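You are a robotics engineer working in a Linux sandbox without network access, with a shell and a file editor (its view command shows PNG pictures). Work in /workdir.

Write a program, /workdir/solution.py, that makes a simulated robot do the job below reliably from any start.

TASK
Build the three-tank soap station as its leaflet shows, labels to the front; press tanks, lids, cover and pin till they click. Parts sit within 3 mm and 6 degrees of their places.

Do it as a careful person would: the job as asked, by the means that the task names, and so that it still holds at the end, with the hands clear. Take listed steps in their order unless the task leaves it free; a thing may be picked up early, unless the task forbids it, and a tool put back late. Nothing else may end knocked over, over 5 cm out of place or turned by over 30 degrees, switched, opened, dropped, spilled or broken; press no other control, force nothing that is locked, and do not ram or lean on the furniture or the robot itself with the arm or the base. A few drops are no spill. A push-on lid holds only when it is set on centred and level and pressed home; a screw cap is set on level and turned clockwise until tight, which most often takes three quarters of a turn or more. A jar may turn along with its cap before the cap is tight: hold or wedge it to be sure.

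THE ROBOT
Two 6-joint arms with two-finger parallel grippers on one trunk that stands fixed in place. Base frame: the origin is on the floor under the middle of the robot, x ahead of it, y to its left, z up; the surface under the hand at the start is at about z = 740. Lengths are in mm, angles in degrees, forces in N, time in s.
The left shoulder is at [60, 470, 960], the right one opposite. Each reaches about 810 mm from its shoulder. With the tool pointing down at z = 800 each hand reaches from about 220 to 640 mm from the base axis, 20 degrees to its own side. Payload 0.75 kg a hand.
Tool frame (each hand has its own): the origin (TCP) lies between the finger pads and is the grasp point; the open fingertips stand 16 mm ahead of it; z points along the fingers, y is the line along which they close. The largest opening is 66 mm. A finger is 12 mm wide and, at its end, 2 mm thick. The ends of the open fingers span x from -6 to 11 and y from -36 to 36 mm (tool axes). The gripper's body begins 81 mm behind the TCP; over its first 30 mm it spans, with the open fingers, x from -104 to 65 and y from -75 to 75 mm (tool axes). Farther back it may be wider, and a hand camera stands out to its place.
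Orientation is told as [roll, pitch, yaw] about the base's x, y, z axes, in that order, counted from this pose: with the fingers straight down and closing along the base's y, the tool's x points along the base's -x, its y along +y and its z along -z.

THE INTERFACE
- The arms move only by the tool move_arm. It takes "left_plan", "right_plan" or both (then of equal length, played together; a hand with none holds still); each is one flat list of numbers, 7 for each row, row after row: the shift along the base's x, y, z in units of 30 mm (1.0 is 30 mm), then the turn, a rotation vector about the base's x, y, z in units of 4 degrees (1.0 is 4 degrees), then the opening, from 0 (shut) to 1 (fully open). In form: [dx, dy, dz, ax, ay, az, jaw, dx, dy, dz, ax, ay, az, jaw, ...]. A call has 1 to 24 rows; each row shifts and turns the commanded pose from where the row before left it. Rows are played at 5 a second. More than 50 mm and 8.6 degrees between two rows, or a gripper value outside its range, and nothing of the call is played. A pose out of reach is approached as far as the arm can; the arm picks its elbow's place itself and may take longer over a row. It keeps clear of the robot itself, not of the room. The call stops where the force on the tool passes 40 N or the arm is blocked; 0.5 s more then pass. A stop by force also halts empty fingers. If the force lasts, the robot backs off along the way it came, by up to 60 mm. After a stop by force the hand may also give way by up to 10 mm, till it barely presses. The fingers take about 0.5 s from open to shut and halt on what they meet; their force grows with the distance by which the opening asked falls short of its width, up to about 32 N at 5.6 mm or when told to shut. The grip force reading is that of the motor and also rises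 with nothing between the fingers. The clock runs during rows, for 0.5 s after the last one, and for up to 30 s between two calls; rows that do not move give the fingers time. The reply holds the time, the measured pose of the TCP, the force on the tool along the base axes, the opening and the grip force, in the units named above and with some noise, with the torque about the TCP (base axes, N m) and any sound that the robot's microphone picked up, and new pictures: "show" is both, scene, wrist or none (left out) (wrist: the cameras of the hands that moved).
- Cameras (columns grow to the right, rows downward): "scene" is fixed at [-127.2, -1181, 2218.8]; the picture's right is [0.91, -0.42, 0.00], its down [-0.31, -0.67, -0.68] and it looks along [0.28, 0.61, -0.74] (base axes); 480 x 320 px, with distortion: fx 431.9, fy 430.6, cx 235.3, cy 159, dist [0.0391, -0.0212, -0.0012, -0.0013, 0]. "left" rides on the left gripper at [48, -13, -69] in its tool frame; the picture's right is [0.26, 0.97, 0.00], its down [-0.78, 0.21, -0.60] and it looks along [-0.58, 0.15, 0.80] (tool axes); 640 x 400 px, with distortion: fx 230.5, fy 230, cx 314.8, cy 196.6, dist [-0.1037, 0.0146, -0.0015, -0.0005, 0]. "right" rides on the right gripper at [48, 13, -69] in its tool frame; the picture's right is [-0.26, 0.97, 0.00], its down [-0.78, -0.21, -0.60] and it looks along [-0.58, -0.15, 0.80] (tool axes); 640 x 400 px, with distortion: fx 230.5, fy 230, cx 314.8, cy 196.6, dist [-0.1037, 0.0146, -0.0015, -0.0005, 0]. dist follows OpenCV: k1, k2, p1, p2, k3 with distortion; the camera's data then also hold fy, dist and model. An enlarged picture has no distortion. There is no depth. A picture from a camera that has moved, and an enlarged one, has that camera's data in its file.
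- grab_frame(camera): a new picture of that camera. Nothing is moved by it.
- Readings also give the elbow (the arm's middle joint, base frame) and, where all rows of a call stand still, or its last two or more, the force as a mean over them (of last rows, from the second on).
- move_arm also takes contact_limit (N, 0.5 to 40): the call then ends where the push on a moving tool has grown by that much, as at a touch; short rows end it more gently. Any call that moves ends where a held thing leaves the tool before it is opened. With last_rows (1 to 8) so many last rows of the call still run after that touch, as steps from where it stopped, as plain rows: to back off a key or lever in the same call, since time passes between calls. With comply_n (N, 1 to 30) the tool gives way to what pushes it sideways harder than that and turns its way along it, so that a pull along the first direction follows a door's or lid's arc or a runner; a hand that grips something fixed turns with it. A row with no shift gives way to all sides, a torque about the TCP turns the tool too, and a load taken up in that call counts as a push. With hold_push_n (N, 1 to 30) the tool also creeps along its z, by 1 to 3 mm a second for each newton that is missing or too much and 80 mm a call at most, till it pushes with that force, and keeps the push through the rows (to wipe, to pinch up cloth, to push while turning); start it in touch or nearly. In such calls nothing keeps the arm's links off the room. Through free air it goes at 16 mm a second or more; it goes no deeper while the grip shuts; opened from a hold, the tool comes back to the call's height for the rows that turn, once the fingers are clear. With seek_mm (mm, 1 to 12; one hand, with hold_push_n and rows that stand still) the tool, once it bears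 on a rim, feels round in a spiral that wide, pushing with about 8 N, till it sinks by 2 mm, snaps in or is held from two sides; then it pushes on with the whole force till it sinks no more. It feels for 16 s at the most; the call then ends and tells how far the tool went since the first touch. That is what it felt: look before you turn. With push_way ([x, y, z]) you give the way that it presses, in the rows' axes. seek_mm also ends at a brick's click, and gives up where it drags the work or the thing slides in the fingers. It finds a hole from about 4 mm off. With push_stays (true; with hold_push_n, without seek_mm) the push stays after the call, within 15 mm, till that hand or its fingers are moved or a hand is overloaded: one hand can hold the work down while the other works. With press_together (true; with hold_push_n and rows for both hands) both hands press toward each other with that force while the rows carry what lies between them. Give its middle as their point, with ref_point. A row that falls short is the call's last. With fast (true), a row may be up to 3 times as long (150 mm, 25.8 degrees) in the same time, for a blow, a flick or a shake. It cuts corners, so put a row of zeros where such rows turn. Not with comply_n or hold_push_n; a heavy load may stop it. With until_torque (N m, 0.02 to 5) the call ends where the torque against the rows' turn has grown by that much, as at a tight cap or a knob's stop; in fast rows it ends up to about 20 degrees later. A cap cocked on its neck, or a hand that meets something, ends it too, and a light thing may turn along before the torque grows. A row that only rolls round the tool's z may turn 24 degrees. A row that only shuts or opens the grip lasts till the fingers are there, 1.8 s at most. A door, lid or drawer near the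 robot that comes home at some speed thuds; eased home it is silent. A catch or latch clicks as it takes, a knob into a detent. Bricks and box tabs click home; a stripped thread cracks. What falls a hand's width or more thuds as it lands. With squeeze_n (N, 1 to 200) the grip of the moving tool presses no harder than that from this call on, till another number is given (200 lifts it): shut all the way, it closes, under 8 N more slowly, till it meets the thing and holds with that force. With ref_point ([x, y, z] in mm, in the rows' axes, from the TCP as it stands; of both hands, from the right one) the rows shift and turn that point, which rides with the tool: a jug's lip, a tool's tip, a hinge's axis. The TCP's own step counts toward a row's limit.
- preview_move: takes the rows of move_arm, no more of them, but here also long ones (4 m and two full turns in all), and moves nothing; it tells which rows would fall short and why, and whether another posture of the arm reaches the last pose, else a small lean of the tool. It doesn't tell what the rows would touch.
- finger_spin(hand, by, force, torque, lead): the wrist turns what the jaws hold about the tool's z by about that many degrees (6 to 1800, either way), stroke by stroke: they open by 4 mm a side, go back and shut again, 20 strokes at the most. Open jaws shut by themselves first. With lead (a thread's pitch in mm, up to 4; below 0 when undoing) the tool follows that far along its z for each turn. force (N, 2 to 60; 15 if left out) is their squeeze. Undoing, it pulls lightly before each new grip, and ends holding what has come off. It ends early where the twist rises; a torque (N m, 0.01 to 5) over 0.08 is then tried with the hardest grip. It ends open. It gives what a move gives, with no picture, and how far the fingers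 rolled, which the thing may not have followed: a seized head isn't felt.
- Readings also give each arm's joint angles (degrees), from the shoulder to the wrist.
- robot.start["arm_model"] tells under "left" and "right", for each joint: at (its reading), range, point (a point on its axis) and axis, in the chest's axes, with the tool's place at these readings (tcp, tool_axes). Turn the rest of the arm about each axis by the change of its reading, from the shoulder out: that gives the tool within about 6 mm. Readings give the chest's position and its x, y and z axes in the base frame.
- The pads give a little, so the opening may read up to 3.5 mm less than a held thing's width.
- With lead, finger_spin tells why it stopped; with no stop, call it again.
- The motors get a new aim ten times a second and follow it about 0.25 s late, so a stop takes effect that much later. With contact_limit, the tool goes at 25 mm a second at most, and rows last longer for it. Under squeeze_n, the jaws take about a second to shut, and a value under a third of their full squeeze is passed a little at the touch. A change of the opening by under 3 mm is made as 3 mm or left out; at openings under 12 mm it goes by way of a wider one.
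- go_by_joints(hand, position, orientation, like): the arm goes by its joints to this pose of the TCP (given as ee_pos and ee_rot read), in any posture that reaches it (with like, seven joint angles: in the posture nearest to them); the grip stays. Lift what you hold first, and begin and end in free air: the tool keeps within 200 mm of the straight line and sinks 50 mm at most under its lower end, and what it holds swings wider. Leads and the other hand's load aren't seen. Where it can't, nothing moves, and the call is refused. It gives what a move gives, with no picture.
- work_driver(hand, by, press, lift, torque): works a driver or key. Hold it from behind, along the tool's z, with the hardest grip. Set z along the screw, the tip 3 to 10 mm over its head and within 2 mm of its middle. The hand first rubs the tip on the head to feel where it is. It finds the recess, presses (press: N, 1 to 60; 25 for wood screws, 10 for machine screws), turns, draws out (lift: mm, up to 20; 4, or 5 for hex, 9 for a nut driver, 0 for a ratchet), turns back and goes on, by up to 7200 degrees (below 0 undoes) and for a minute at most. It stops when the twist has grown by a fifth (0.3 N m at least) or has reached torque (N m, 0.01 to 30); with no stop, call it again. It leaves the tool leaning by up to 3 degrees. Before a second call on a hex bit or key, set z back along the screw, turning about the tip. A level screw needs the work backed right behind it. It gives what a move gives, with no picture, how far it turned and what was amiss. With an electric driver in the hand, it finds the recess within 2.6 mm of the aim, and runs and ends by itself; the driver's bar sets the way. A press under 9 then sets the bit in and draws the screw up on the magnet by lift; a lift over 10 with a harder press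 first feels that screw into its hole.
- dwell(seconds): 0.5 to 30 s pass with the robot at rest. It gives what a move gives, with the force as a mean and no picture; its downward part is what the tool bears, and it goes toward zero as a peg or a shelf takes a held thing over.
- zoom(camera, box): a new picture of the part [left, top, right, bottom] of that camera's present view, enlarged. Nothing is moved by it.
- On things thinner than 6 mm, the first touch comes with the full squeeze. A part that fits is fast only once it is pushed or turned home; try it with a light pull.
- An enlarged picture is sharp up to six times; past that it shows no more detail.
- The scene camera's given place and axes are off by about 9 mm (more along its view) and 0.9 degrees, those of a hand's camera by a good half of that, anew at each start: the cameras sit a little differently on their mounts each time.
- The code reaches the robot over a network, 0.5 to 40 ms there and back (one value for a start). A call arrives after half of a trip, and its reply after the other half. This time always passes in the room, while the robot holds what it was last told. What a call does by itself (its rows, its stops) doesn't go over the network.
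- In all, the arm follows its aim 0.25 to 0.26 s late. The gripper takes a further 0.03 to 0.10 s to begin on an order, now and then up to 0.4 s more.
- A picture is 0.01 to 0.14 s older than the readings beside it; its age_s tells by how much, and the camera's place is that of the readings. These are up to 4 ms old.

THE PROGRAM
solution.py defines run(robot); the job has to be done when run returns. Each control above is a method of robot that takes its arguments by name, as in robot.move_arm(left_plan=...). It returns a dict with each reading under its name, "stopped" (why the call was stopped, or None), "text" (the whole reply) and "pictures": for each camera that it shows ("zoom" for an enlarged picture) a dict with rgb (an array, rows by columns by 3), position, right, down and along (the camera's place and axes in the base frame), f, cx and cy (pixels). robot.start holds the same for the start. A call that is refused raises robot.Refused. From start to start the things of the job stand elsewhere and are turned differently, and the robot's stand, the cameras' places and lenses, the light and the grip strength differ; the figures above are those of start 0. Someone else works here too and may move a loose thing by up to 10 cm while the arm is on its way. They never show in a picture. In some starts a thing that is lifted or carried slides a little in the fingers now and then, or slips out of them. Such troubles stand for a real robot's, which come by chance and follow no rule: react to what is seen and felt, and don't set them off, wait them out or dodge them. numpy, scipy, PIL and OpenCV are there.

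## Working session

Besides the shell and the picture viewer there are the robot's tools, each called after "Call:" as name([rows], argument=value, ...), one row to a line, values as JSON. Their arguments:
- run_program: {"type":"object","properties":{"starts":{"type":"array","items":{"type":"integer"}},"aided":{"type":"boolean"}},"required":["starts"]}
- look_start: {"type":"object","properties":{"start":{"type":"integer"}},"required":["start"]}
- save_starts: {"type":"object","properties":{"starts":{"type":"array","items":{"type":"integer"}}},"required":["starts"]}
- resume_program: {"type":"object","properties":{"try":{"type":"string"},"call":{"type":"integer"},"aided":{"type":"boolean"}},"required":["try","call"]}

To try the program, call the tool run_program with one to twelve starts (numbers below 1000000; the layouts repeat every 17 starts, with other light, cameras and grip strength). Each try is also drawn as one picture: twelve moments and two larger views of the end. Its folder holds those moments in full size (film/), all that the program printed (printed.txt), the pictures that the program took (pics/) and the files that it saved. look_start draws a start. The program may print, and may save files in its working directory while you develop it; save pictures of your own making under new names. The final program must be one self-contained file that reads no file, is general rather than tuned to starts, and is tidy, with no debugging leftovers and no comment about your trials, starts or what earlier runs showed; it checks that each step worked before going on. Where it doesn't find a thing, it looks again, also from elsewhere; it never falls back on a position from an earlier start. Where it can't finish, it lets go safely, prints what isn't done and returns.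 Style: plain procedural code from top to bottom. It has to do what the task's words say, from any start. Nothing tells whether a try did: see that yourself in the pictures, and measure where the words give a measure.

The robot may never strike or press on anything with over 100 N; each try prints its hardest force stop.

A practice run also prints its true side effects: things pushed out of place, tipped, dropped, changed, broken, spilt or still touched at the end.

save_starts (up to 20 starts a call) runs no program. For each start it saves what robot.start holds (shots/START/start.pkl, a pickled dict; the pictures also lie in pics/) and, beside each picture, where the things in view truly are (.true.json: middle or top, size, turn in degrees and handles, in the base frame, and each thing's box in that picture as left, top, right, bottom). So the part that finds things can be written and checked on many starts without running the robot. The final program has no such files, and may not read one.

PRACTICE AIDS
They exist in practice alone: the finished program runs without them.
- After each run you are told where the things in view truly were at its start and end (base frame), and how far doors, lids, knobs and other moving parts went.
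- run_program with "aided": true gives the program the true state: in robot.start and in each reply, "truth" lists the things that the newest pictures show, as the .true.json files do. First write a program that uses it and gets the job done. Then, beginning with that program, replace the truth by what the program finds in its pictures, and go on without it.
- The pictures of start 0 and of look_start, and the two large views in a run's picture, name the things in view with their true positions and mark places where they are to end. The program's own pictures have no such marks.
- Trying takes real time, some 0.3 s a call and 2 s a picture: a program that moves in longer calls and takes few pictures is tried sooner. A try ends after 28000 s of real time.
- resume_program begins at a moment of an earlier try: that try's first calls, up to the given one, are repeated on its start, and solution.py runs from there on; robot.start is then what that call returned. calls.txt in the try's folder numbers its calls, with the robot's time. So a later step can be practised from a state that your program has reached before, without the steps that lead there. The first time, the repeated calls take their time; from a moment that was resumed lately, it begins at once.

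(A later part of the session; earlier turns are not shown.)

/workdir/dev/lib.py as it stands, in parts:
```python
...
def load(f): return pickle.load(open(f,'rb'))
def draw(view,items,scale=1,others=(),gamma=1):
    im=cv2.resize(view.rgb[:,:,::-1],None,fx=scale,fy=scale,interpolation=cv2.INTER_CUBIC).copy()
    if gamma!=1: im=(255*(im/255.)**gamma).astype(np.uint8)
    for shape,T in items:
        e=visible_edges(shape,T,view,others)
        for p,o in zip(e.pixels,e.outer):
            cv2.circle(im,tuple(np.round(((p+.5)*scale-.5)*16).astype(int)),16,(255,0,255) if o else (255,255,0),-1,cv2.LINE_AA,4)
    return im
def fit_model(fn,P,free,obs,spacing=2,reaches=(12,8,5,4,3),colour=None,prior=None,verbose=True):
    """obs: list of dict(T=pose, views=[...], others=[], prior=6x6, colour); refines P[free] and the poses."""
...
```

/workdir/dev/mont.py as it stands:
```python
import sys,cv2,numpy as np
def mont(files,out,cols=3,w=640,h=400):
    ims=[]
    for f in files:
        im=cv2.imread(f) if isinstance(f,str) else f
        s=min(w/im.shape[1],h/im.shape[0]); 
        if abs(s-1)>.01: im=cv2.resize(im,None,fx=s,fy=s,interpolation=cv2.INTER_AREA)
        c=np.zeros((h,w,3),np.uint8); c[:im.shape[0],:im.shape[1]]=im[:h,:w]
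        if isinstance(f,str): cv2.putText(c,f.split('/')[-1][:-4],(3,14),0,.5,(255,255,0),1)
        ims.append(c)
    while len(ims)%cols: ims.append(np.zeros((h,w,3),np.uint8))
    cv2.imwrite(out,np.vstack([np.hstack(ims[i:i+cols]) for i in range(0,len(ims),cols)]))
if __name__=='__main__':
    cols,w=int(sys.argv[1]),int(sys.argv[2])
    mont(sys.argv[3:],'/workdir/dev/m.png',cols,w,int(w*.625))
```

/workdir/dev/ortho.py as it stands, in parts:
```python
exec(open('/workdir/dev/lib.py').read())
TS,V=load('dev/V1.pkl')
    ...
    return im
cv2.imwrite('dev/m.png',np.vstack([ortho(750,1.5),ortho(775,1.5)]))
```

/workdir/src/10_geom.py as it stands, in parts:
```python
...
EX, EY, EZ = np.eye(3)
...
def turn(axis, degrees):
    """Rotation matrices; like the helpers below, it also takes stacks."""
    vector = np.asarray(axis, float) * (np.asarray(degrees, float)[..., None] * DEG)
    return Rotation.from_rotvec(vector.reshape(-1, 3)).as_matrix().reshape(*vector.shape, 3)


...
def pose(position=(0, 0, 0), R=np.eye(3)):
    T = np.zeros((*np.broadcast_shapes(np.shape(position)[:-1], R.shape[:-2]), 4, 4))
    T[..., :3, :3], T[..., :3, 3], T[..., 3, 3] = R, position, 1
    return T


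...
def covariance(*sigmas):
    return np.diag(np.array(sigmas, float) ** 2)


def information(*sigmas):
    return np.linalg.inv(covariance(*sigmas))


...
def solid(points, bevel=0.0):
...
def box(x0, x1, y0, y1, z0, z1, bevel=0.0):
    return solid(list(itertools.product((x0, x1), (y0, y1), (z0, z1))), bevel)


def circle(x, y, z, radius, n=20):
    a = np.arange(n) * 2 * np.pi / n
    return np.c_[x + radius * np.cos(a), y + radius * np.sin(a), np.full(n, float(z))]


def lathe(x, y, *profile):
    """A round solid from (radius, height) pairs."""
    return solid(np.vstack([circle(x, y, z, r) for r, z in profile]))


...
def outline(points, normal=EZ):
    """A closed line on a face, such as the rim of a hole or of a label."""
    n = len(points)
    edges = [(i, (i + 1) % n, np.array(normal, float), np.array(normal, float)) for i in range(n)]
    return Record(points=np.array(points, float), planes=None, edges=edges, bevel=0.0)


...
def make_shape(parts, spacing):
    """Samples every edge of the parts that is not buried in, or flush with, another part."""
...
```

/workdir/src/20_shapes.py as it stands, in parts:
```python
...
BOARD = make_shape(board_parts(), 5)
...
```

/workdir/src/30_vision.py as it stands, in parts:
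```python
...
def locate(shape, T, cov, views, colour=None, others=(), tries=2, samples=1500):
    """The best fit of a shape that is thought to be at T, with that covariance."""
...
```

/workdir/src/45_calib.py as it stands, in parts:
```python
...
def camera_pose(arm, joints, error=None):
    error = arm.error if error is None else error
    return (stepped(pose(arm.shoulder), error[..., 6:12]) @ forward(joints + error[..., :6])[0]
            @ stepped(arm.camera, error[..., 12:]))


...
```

```bash
cd /workdir; head -24 runs/013_start3/printed.txt; cat >> dev/lib.py <<'E'
def unpack(run):
    arms,marks,S,truths,data=load(run+'/data.pkl'); A={a.hand:a for a in arms}; out=[]
    for name,t,vs in data:
        out.append((name,t,[Record(rgb=cv2.imdecode(v.jpg,1),K=v.K,size=v.size,arm=A[v.hand],joints=v.joints,T=camera_pose(A[v.hand],v.joints),cache={}) for v in vs]))
    return marks,S,truths,out
E
python3 - <<'E'
exec(open('/workdir/dev/lib.py').read())
marks,S,tr,D=unpack('runs/013_start3'); print(marks['stand'][:3,3],marks['board'][:3,3],S)
ims=[]
for i,(n,t,vs) in enumerate(D):
    if t: 
        im=cv2.resize(vs[-1].rgb[::-1,::-1,::-1],(320,200),interpolation=cv2.INTER_AREA).copy(); cv2.putText(im,str(i),(3,16),0,.6,(0,255,255),2); ims.append(im)
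mont(ims,'dev/m.png',6,320,200)
E
```

```text
stand left 0.56 2490 [ 1.01 -3.52  2.38  0.09 -1.33 -1.47] [24.15 18.38 18.77  2.48  2.92  2.76]
board left 0.62 324 [-2.17  2.14  0.38 -0.05 -0.09 -0.22] [6.46 6.4  0.62 0.11 0.15 1.26]
stand left 0.57 1517 [-0.32  0.31 -0.45 -0.    0.07  0.07] [2.35 2.23 2.15 0.31 0.32 0.31]
board left 0.67 549 [ 0.63 -0.73  0.2  -0.03 -0.03  0.06] [0.72 0.83 0.6  0.1  0.12 0.14]
stand left 0.48 2640 [ 1.35 -0.19  0.42  0.   -0.21  0.01] [1.61 1.22 1.22 0.17 0.3  0.17]
board left 0.64 671 [-0.6  -0.88  0.99  0.06  0.19  0.  ] [0.67 0.71 0.56 0.1  0.12 0.12]
stand left 0.55 1692 [-0.58 -0.93  0.29  0.05 -0.03 -0.05] [1.91 1.97 1.31 0.17 0.19 0.19]
board left 0.53 551 [ 0.01 -0.2   0.13  0.06  0.08 -0.03] [0.6  0.64 0.55 0.1  0.1  0.1 ]
stand left 0.52 131 [-2.67 -0.42  0.28 -0.11  0.17 -0.16] [0.76 0.75 0.79 0.13 0.13 0.1 ]
stand left 0.63 30 [ 4.22  2.27  1.25 -0.15 -0.06  0.19] [1.14 0.83 0.91 0.14 0.15 0.12]
stand left 0.4 187 [ 3.1   2.46  0.04  0.05 -0.25  0.16] [1.2  1.14 1.23 0.19 0.17 0.15]
stand left 0.0 0 [0. 0. 0. 0. 0. 0.] [0.54 0.62 0.8  0.1  0.11 0.1 ]
stand left 0.45 301 [ 0.73  1.49 -2.27  0.18  0.    0.03] [0.81 0.77 0.76 0.15 0.13 0.12]
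stand left 0.61 91 [ 1.18  0.41  0.1   0.02 -0.02  0.01] [0.72 0.62 0.82 0.11 0.11 0.11]
stand left 0.58 31 [-0.03  0.4  -0.95  0.04  0.06  0.01] [0.68 0.78 0.92 0.11 0.11 0.13]
stand left 0.48 865 [ 0.86  0.85 -0.14  0.02 -0.03  0.03] [1.03 0.95 1.18 0.19 0.13 0.13]
stand left 0.0 0 [0. 0. 0. 0. 0. 0.] [0.6  0.61 0.89 0.1  0.13 0.1 ]
stand left 0.75 16 [-1.1   0.14  0.02 -0.   -0.02 -0.04] [0.78 0.64 0.85 0.13 0.13 0.11]
stand left 0.43 70 [-0.66 -0.48 -0.36  0.    0.08  0.04] [0.76 0.68 0.89 0.11 0.12 0.11]
stand left 0.45 551 [ 0.06 -0.01  0.23 -0.03 -0.04  0.04] [0.72 0.65 1.02 0.12 0.12 0.12]
stand left 0.49 652 [-0.48  0.05  0.07 -0.08  0.05 -0.05] [0.72 0.55 0.61 0.1  0.12 0.11]
stand left 0.53 224 [ 1.   -0.31 -0.41  0.08 -0.04 -0.01] [0.54 0.52 0.66 0.1  0.11 0.1 ]
stand left 0.56 666 [ 0.42  0.29 -0.23  0.01 -0.03  0.07] [0.59 0.5  0.62 0.11 0.12 0.1 ]
stand left 0.65 166 [ 1.2  -0.13  0.44 -0.03 -0.06  0.13] [0.66 0.47 0.63 0.09 0.1  0.1 ]
[541.37  -0.81 750.  ] [539.97  -0.78 750.  ] [545.   0. 750.]
```

View /workdir/dev/m.png

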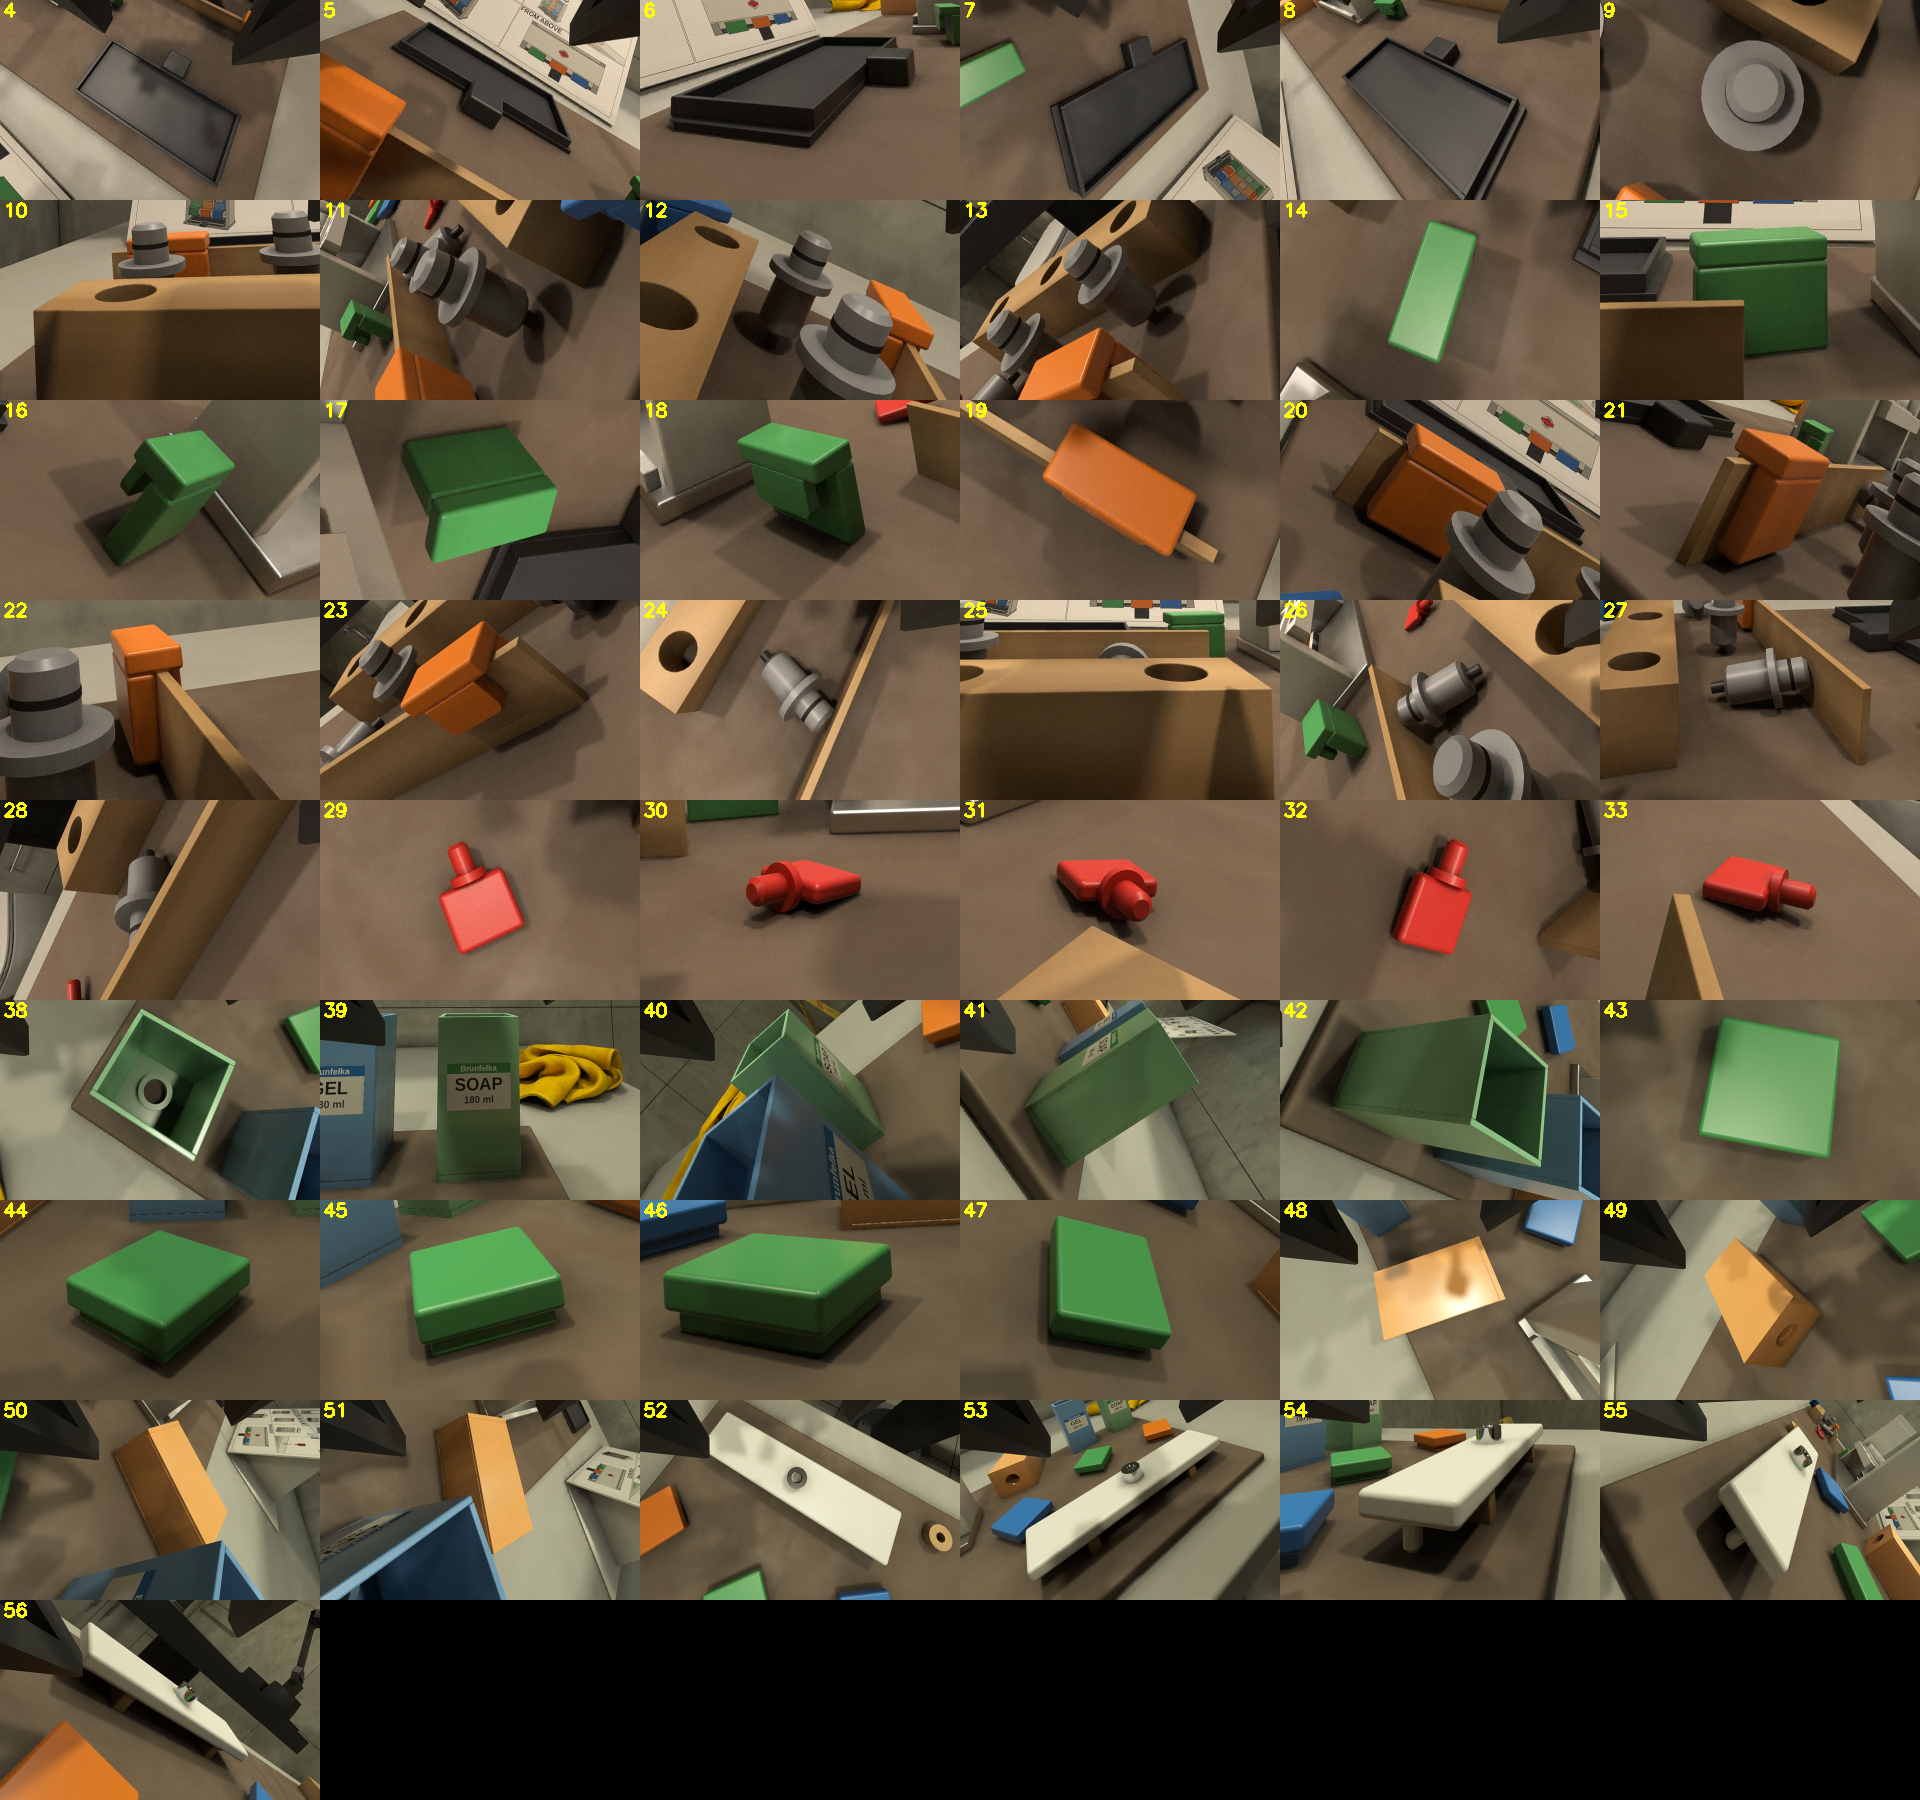

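```bash
cd /workdir; cat > dev/fit_parts.py <<'E'
exec(open('/workdir/dev/lib.py').read())
marks,S,tr,D=unpack('runs/013_start3'); off=marks['stand'][:3,3]-S
def pan(m):
    return [box(-m.d,m.d,-m.W,m.W,0,m.f,.3),box(-m.d,-m.d+m.t,-m.w,m.w,m.f,m.h,.3),box(m.d-m.t,m.d,-m.w,m.w,m.f,m.h,.3),box(-m.d,m.d,-m.w,-m.w+m.t,m.f,m.h,.3),box(-m.d,m.d,m.w-m.t,m.w,m.f,m.h,.3),box(-m.tx,-m.d,-m.tw,m.tw,m.t0,m.th,1)]
def pump(m):
    return [lathe(0,0,(m.rn,0),(m.rn,m.zn)),lathe(0,0,(m.rc,m.zn),(m.rb,m.zc),(m.rb,m.zf)),lathe(0,0,(m.rf,m.zf),(m.rf,m.zg)),lathe(0,0,(m.rs,m.zg),(m.rs,m.zs),(m.rt,m.zt)),lathe(0,0,(m.rs+.1,m.o0),(m.rs+.1,m.o1))]
def plate(m):
    return [box(m.x0,m.x1,-m.w,m.w,0,m.zb,1.2),box(m.b0,m.b1,-m.w,m.w,m.zb,m.zt,1.2),box(m.t0,m.t1,-m.tw,m.tw,m.tz,m.zb,.8)]
def pin(m):
    return [lathe(0,0,(m.rt,0),(m.rs,m.zc),(m.rs,m.z1)),lathe(0,0,(m.rc,m.z1),(m.rc,m.z2)),box(-m.t,m.t,-m.w,m.w,m.z2,m.zt,1.2)]
def lid(m):
    return [box(-m.d,m.d,-m.w,m.w,m.zc,m.zt,1.2),box(-m.pd,m.pd,-m.pw,m.pw,0,m.zc,.8)]
def tank(m):
    return [box(-m.d,m.d,-m.w,m.w,0,m.f),box(-m.d,-m.d+m.t,-m.w,m.w,m.f,m.h),box(m.d-m.t,m.d,-m.w,m.w,m.f,m.h),box(-m.d,m.d,-m.w,-m.w+m.t,m.f,m.h),box(-m.d,m.d,m.w-m.t,m.w,m.f,m.h),
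      outline(circle(0,0,0,m.r),-EZ),outline([(-m.d,y,z) for y,z in((-m.lw,m.l0),(m.lw,m.l0),(m.lw,m.l1),(-m.lw,m.l1))],-EX)]
def cover(m):
    return [box(-m.d,m.d,-m.w,m.w,m.z0,m.z1,1.5),lathe(0,0,(m.rk,m.z1),(m.rk,m.zk)),outline(circle(0,0,m.zk,m.rh))]+[lathe(0,y,(m.rp-1.2,0),(m.rp,2),(m.rp,m.z0)) for y in(-m.py,m.py)]
def obs(ids,T,shape,sig=(1.5,1.5,1,.3,.3,.3),first=(5,5,2,2,2,6)):
    vs=[D[i][2][-1] for i in ids]
    T=max((locate(shape,T,covariance(*first),[D[ids[0]][2][0]]+vs,tries=4) for _ in [0]),key=lambda f:f.merit); print('lock',T.score,T.T[:3,3]-off); T=T.T
    return [dict(T=T,views=[v],prior=information(*sig)) for v in vs]
def P(c,yaw,z=750,R=np.eye(3)): return pose([c[0]+off[0],c[1]+off[1],z],turn(EZ,yaw+90)@R)
jobs=dict(
 pan=(pan,dict(d=36,W=92.5,w=90,f=4,t=3,h=16,tx=61,tw=13,t0=2,th=16),[((4,5,6,7,8),P((621.5,290),-90))]),
 pump=(pump,dict(rn=3,zn=7,rc=8.5,zc=9,rb=10,zf=31,rf=15,zg=35,rs=8,zs=49,rt=6,zt=52,o0=41,o1=44),[((9,11,12,13),P((436,357),0)),((24,26,27),pose([457+off[0],220+off[1],761.5],turn(EZ,-34+180)@turn(EY,-77))@pose((0,0,-26)))]),
 plate=(plate,dict(x0=-9,x1=0,w=22,zb=28,b0=-10,b1=10,zt=36,t0=6,t1=10,tw=15,tz=16),[((14,15,16,17,18),P((542,159),-79)),((19,20,21,22,23),P((483,360),-90,754))]),
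 pin=(pin,dict(rt=2.3,rs=3.8,zc=2,z1=13,rc=7,z2=16,t=3.5,w=13,zt=36),[((29,30,31,32,33),None)]),
 lid=(lid,dict(d=23,w=26,zc=8,zt=17,pd=20.5,pw=23.5),[((43,44,45,46,47),P((534,-271),-40))]),
 tank=(tank,dict(d=23,w=26,f=4,t=2,h=98,r=8,lw=21,l0=42,l1=70),[((38,39,40,41,42),P((640,-370),-90)),((48,49,50,51),None)]),
 cover=(cover,dict(d=25,w=108,z0=14,z1=24,rk=9,zk=36,rh=4.3,rp=4,py=101),[((52,53,54,55,56),P((415,-280),-90,754))]))
ims=[]
for n in sys.argv[1:]:
    fn,Q,sets=jobs[n]; sh=make_shape(fn(Record(**Q)),1.5); O=[]
    for ids,T in sets:
        if T is None or (n=='pump' and ids[0]==24):
            t=D[ids[0]][1]; best=None
            for yaw in range(4):
              for tl in (t['tilt'],-t['tilt']):
                G=pose(np.array(t['centre'])+off,turn(EZ,t['yaw']+90*yaw)@turn(EY,tl))@pose(-sh.centre); f=locate(sh,G,covariance(2,2,2,3,3,3),[D[i][2][-1] for i in ids],samples=300,tries=1)
                if best is None or f.score>best.score: best=f
            T=best.T
        O+=obs(ids,T,sh)
    print(n); Q,sh=fit_model(fn,Q,list(Q),O,spacing=1.5,reaches=(14,10,8,5,4,3))
    ims+=[draw(o['views'][0],[(sh,o['T'])],gamma=.6) for o in O]
mont(ims,'dev/m.png',4,480,300)
E
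python3 dev/fit_parts.py pan pump plate
```

```text
lock 0.27762651773335595 [621.29 290.93 747.18]
pan
d=36.13, W=93.91, w=89.48, f=4.26, t=2.66, h=12.02, tx=61.61, tw=14.82, t0=-0.85, th=15.82
scores [0.38 0.49 0.45 0.61 0.49]
lock 0.3034661281695265 [435.78 356.88 752.43]
lock 0.2557893998165744 [432.68 226.68 757.55]
pump
rn=2.92, zn=8.04, rc=8.05, zc=10.02, rb=9.98, zf=32.02, rf=15.03, zg=35.65, rs=8.00, zs=49.99, rt=6.02, zt=52.01, o0=40.99?, o1=43.99?
scores [0.62 0.64 0.66 0.6  0.41 0.48 0.5 ]
lock 0.15294637856592028 [541.59 158.45 744.86]
lock 0.18297148148283476 [482.92 360.35 752.87]
plate
x0=-9.75?, x1=-0.78?, w=21.91, zb=28.81, b0=-9.67?, b1=10.36?, zt=36.43, t0=4.30?, t1=10.45?, tw=15.01, tz=16.99
scores [0.34 0.15 0.12 0.15 0.1  0.56 0.38 0.29 0.35 0.14]
```

View /workdir/dev/m.png

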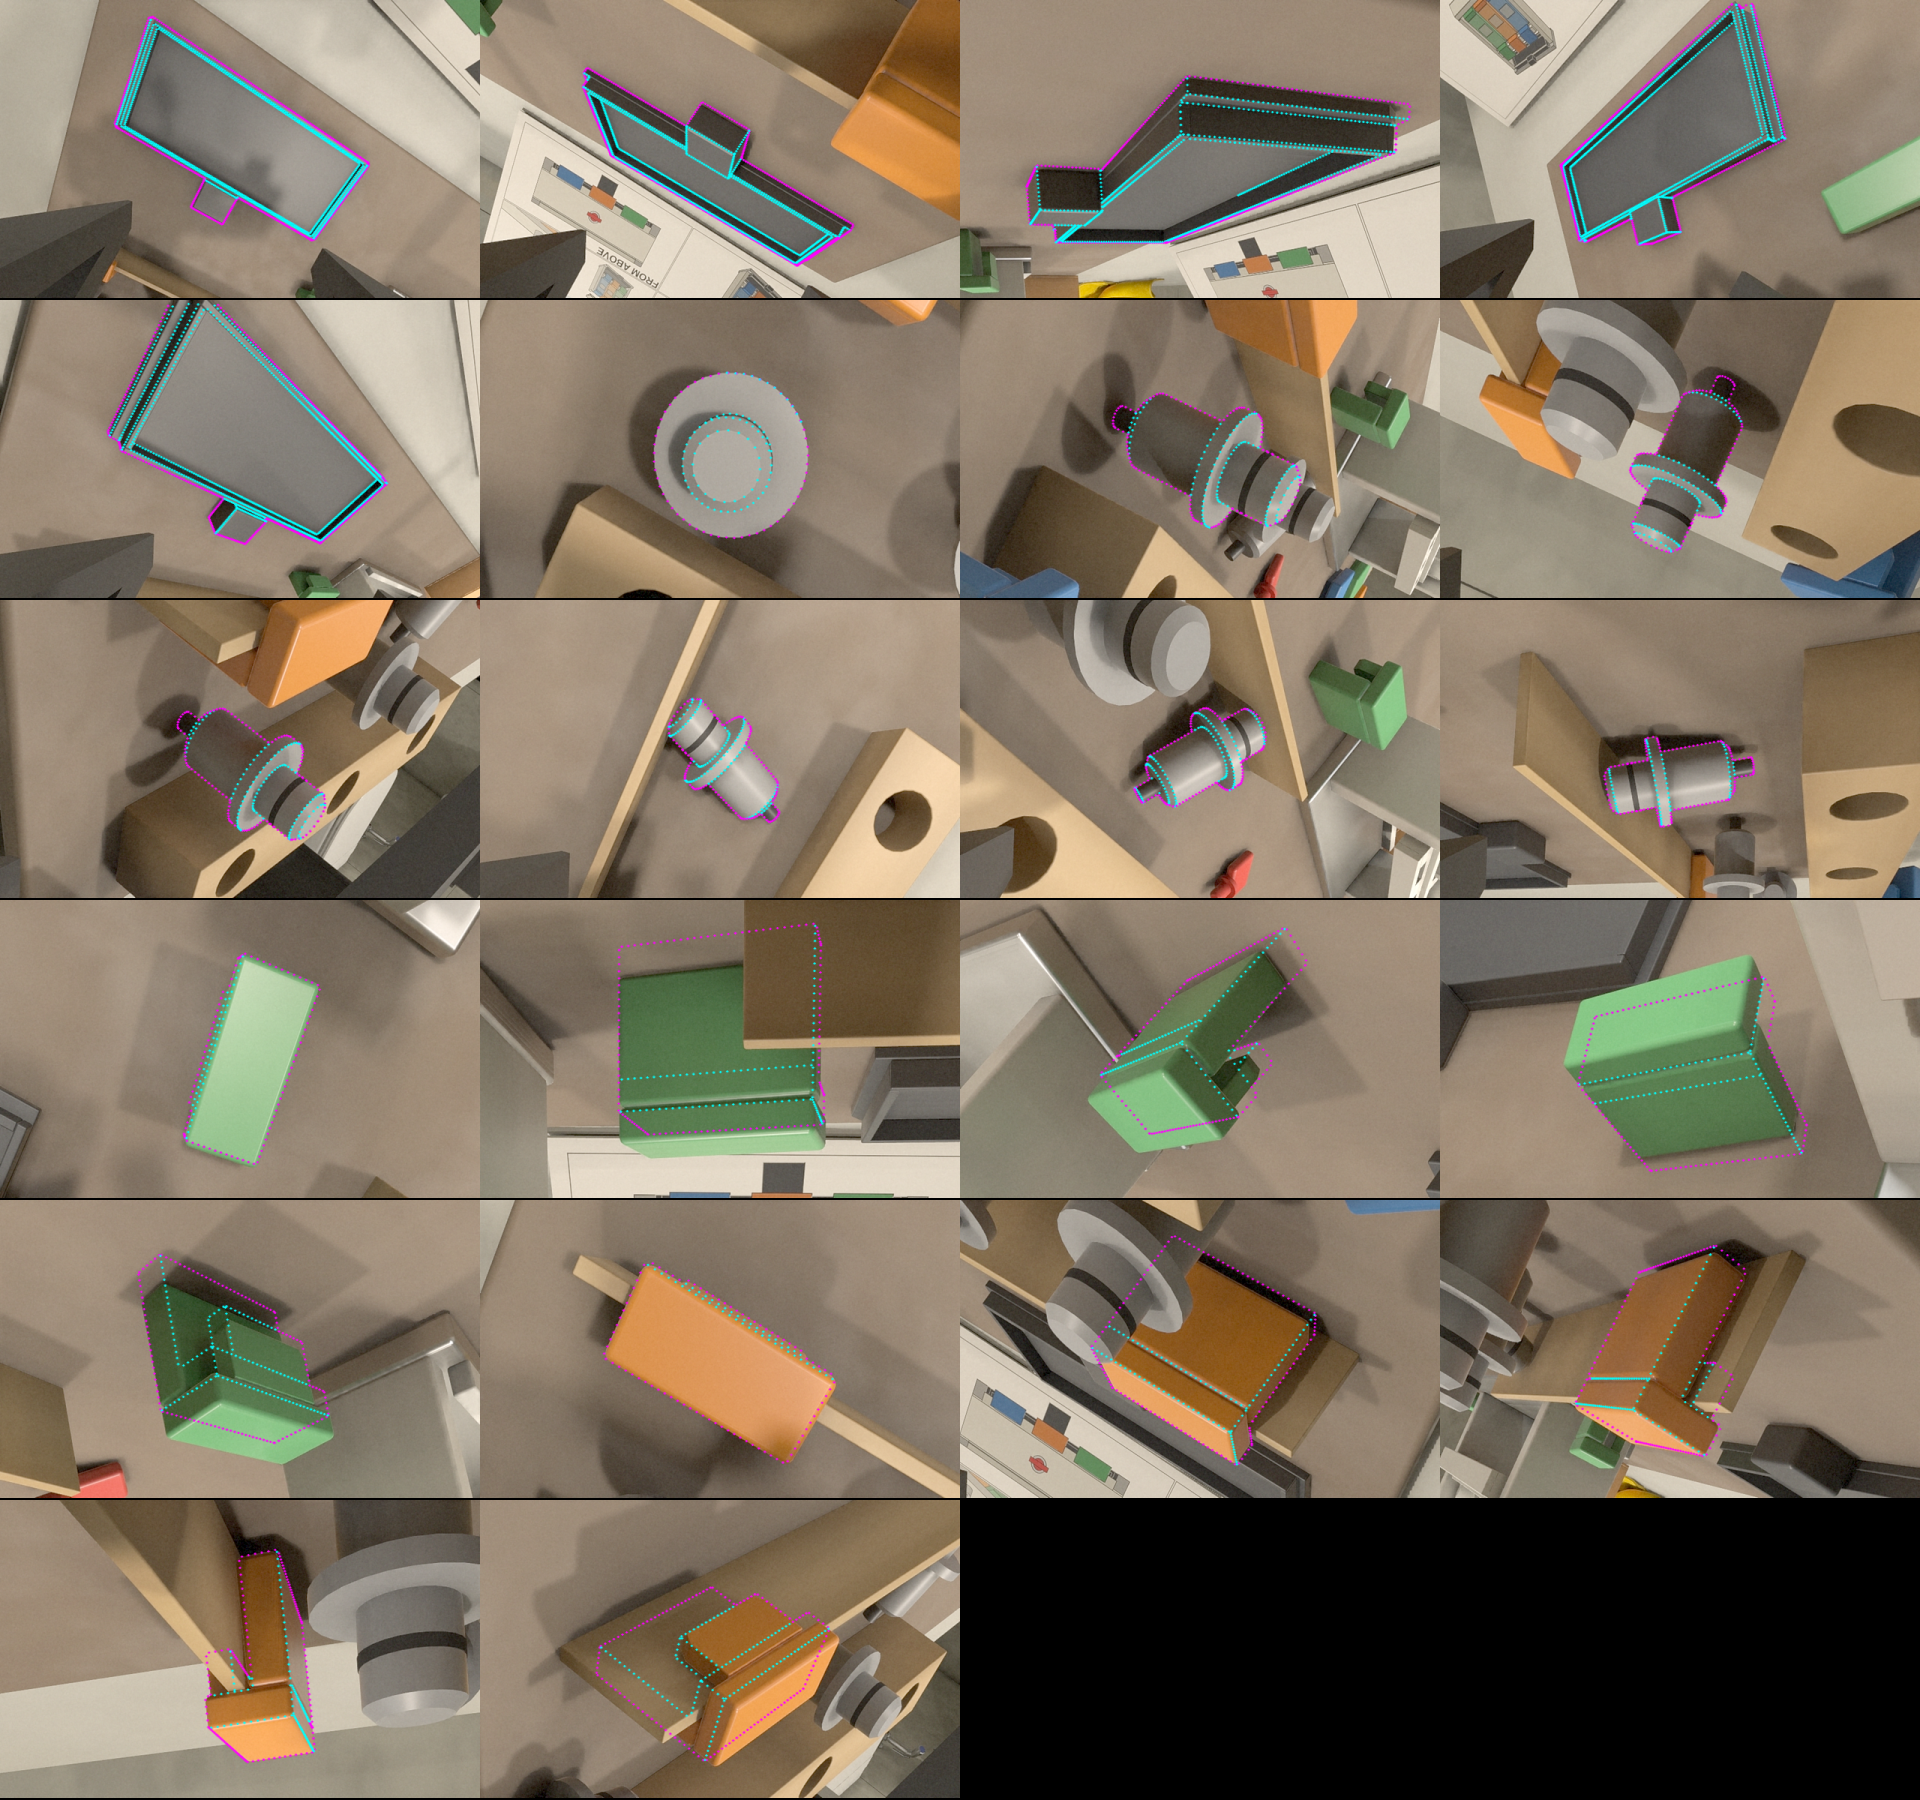

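```bash
cd /workdir; python3 - <<'E'
exec(open('/workdir/dev/lib.py').read())
marks,S,tr,D=unpack('runs/013_start3')
ims=[(255*(D[i][2][-1].rgb[::-1,::-1,::-1]/255.)**.55).astype(np.uint8) for i in(6,8,18,23,16,54)]
mont(ims,'dev/m.png',3,640,400)
E
```

```text
(no output)
```

View /workdir/dev/m.png

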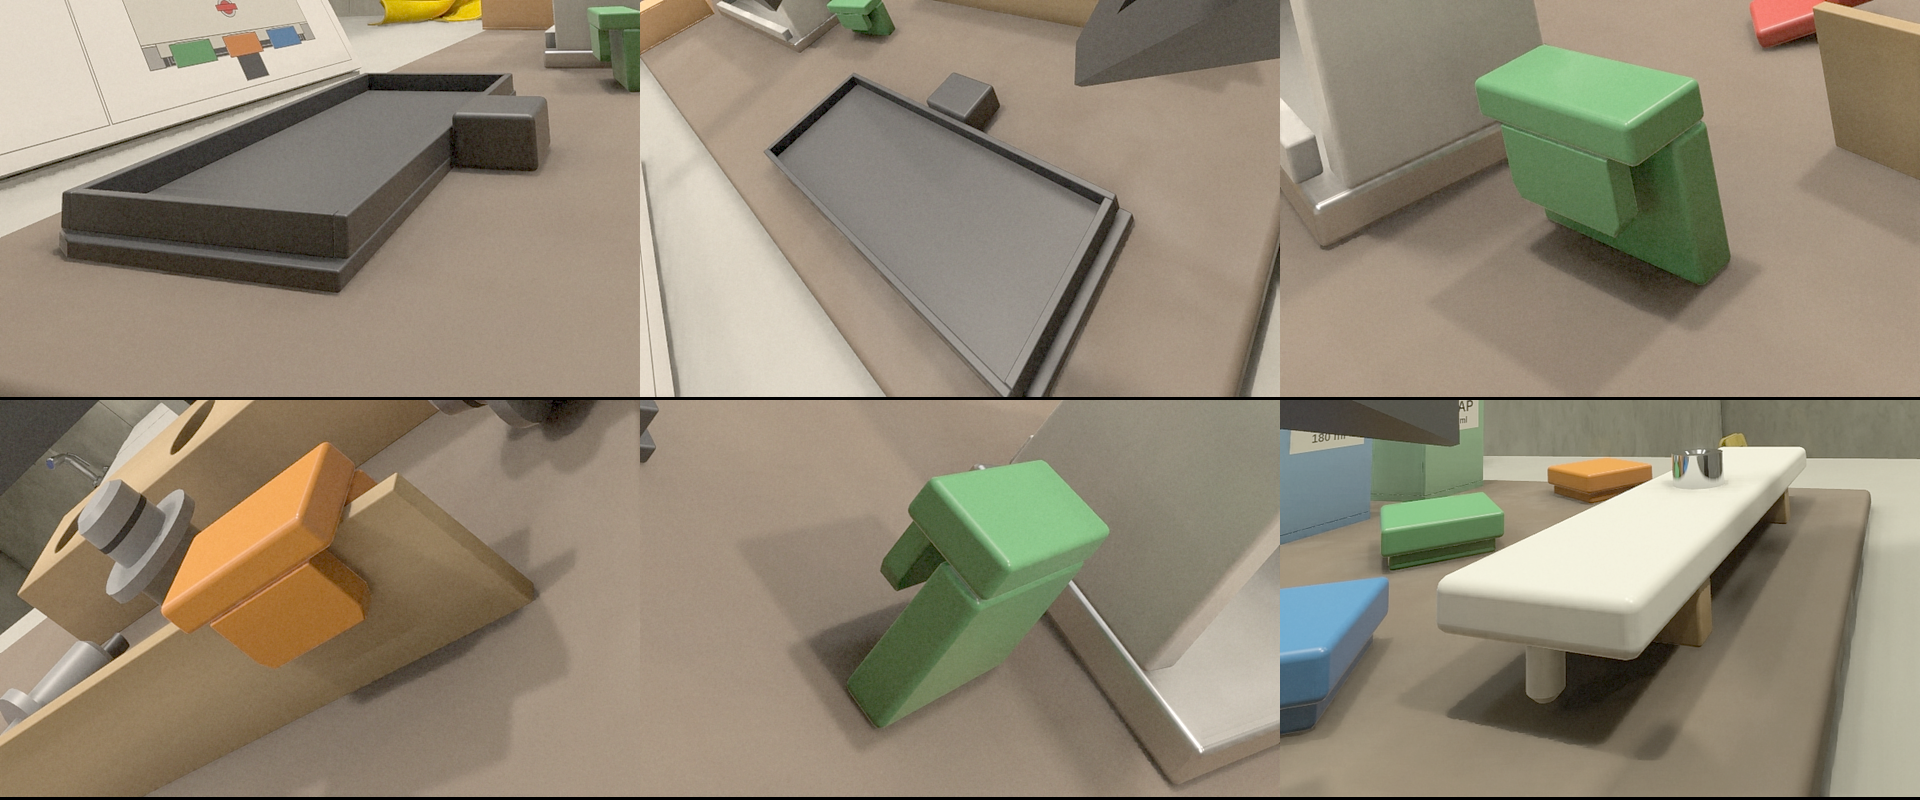

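```bash
cd /workdir; python3 - <<'E'
s=open('dev/fit_parts.py').read()
s=s.replace("[box(-m.d,m.d,-m.W,m.W,0,m.f,.3),","[solid([(x,y*s,z) for x,y in((-m.d,m.W),(m.d-m.cx,m.W),(m.d,m.W-m.cy)) for s in(1,-1) for z in(0,m.f)]),")
s=s.replace("dict(d=36,W=92.5,w=90,f=4,t=3,h=16,tx=61,tw=13,t0=2,th=16)","dict(d=36,W=92.6,cx=4,cy=4,w=89.5,f=4,t=2.6,h=12,tx=61.5,tw=14.5,t0=0.01,th=16)")
s=s.replace("box(m.t0,m.t1,-m.tw,m.tw,m.tz,m.zb,.8)]","solid([(x,y*s,z) for y,z,c in((m.tw,m.zb,0),(m.tw,m.tz+m.cz,0),(m.tw-m.cy,m.tz,m.cx)) for s in(1,-1) for x in(m.t0+c,m.t1-c)])]")
s=s.replace("dict(x0=-9,x1=0,w=22,zb=28,b0=-10,b1=10,zt=36,t0=6,t1=10,tw=15,tz=16)","dict(x0=-10,x1=-2,w=22,zb=28,b0=-10.01,b1=10,zt=36,t0=4.5,t1=9.5,tw=15,tz=14,cz=3,cy=3,cx=.5)")
s=s.replace("first=(5,5,2,2,2,6)","first=(3,3,.7,1,1,3)").replace("Q,sh=fit_model(fn,Q,list(Q),O,","Q,sh=fit_model(fn,Q,[k for k in Q if k not in('b0',)],O,")
s=s.replace("dict(T=T,views=[v],prior=information(*sig))","dict(T=T,views=[v],prior=information(*sig),others=[(BOARD,marks['board'])])")
s=s.replace("ims+=[draw(o['views'][0],[(sh,o['T'])],gamma=.6) for o in O]","ims+=[draw(o['views'][0],[(sh,o['T'])],gamma=.6) for o in O[1::2]]")
open('dev/fit_parts.py','w').write(s)
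E
python3 dev/fit_parts.py pan plate pin lid tank cover
```

```text
lock 0.3560890097834489 [620.98 291.23 750.07]
pan
d=35.72, W=92.15, cx=5.21, cy=4.87, w=89.14, f=4.02, t=2.52, h=11.75, tx=61.28, tw=14.51, t0=-0.83, th=15.70
scores [0.5  0.44 0.49 0.54 0.46]
lock 0.11131881522155322 [538.61 157.92 748.19]
lock 0.19781879807894426 [483.58 360.26 754.77]
plate
x0=-9.50, x1=-0.54, w=21.95, zb=28.71, b1=10.05, zt=36.49, t0=4.79, t1=9.68, tw=15.02, tz=13.49, cz=1.24, cy=2.56?, cx=0.23
scores [0.33 0.18 0.12 0.29 0.42 0.48 0.41 0.38 0.39 0.46]
lock 0.1767646732209772 [424.63 126.02 757.29]
pin
rt=3.34, rs=3.91, zc=2.18?, z1=14.44, rc=7.60, z2=15.32, t=3.47, w=12.93, zt=35.76
scores [0.52 0.14 0.18 0.29 0.16]
lock 0.1373427760324852 [ 532.7  -270.21  745.08]
lid
d=22.80, w=26.39, zc=7.89?, zt=18.76?, pd=21.26, pw=22.94?
scores [0.45 0.18 0.25 0.12 0.44]
lock 0.2928913628202983 [ 638.61 -369.8   748.41]
lock 0.39894449981507035 [ 674.64 -179.16  772.07]
tank
d=22.81, w=25.87, f=3.74?, t=2.32, h=97.67, r=8.00?, lw=20.08, l0=41.21, l1=69.04
scores [0.74 0.58 0.44 0.7  0.47 0.84 0.62 0.58 0.6 ]
lock 0.4131885128232348 [ 413.37 -280.61  754.17]
cover
d=25.09, w=108.49, z0=13.49, z1=22.46, rk=10.03, zk=35.29, rh=5.60, rp=4.00, py=101.85
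scores [0.8  0.52 0.53 0.48 0.38]
```

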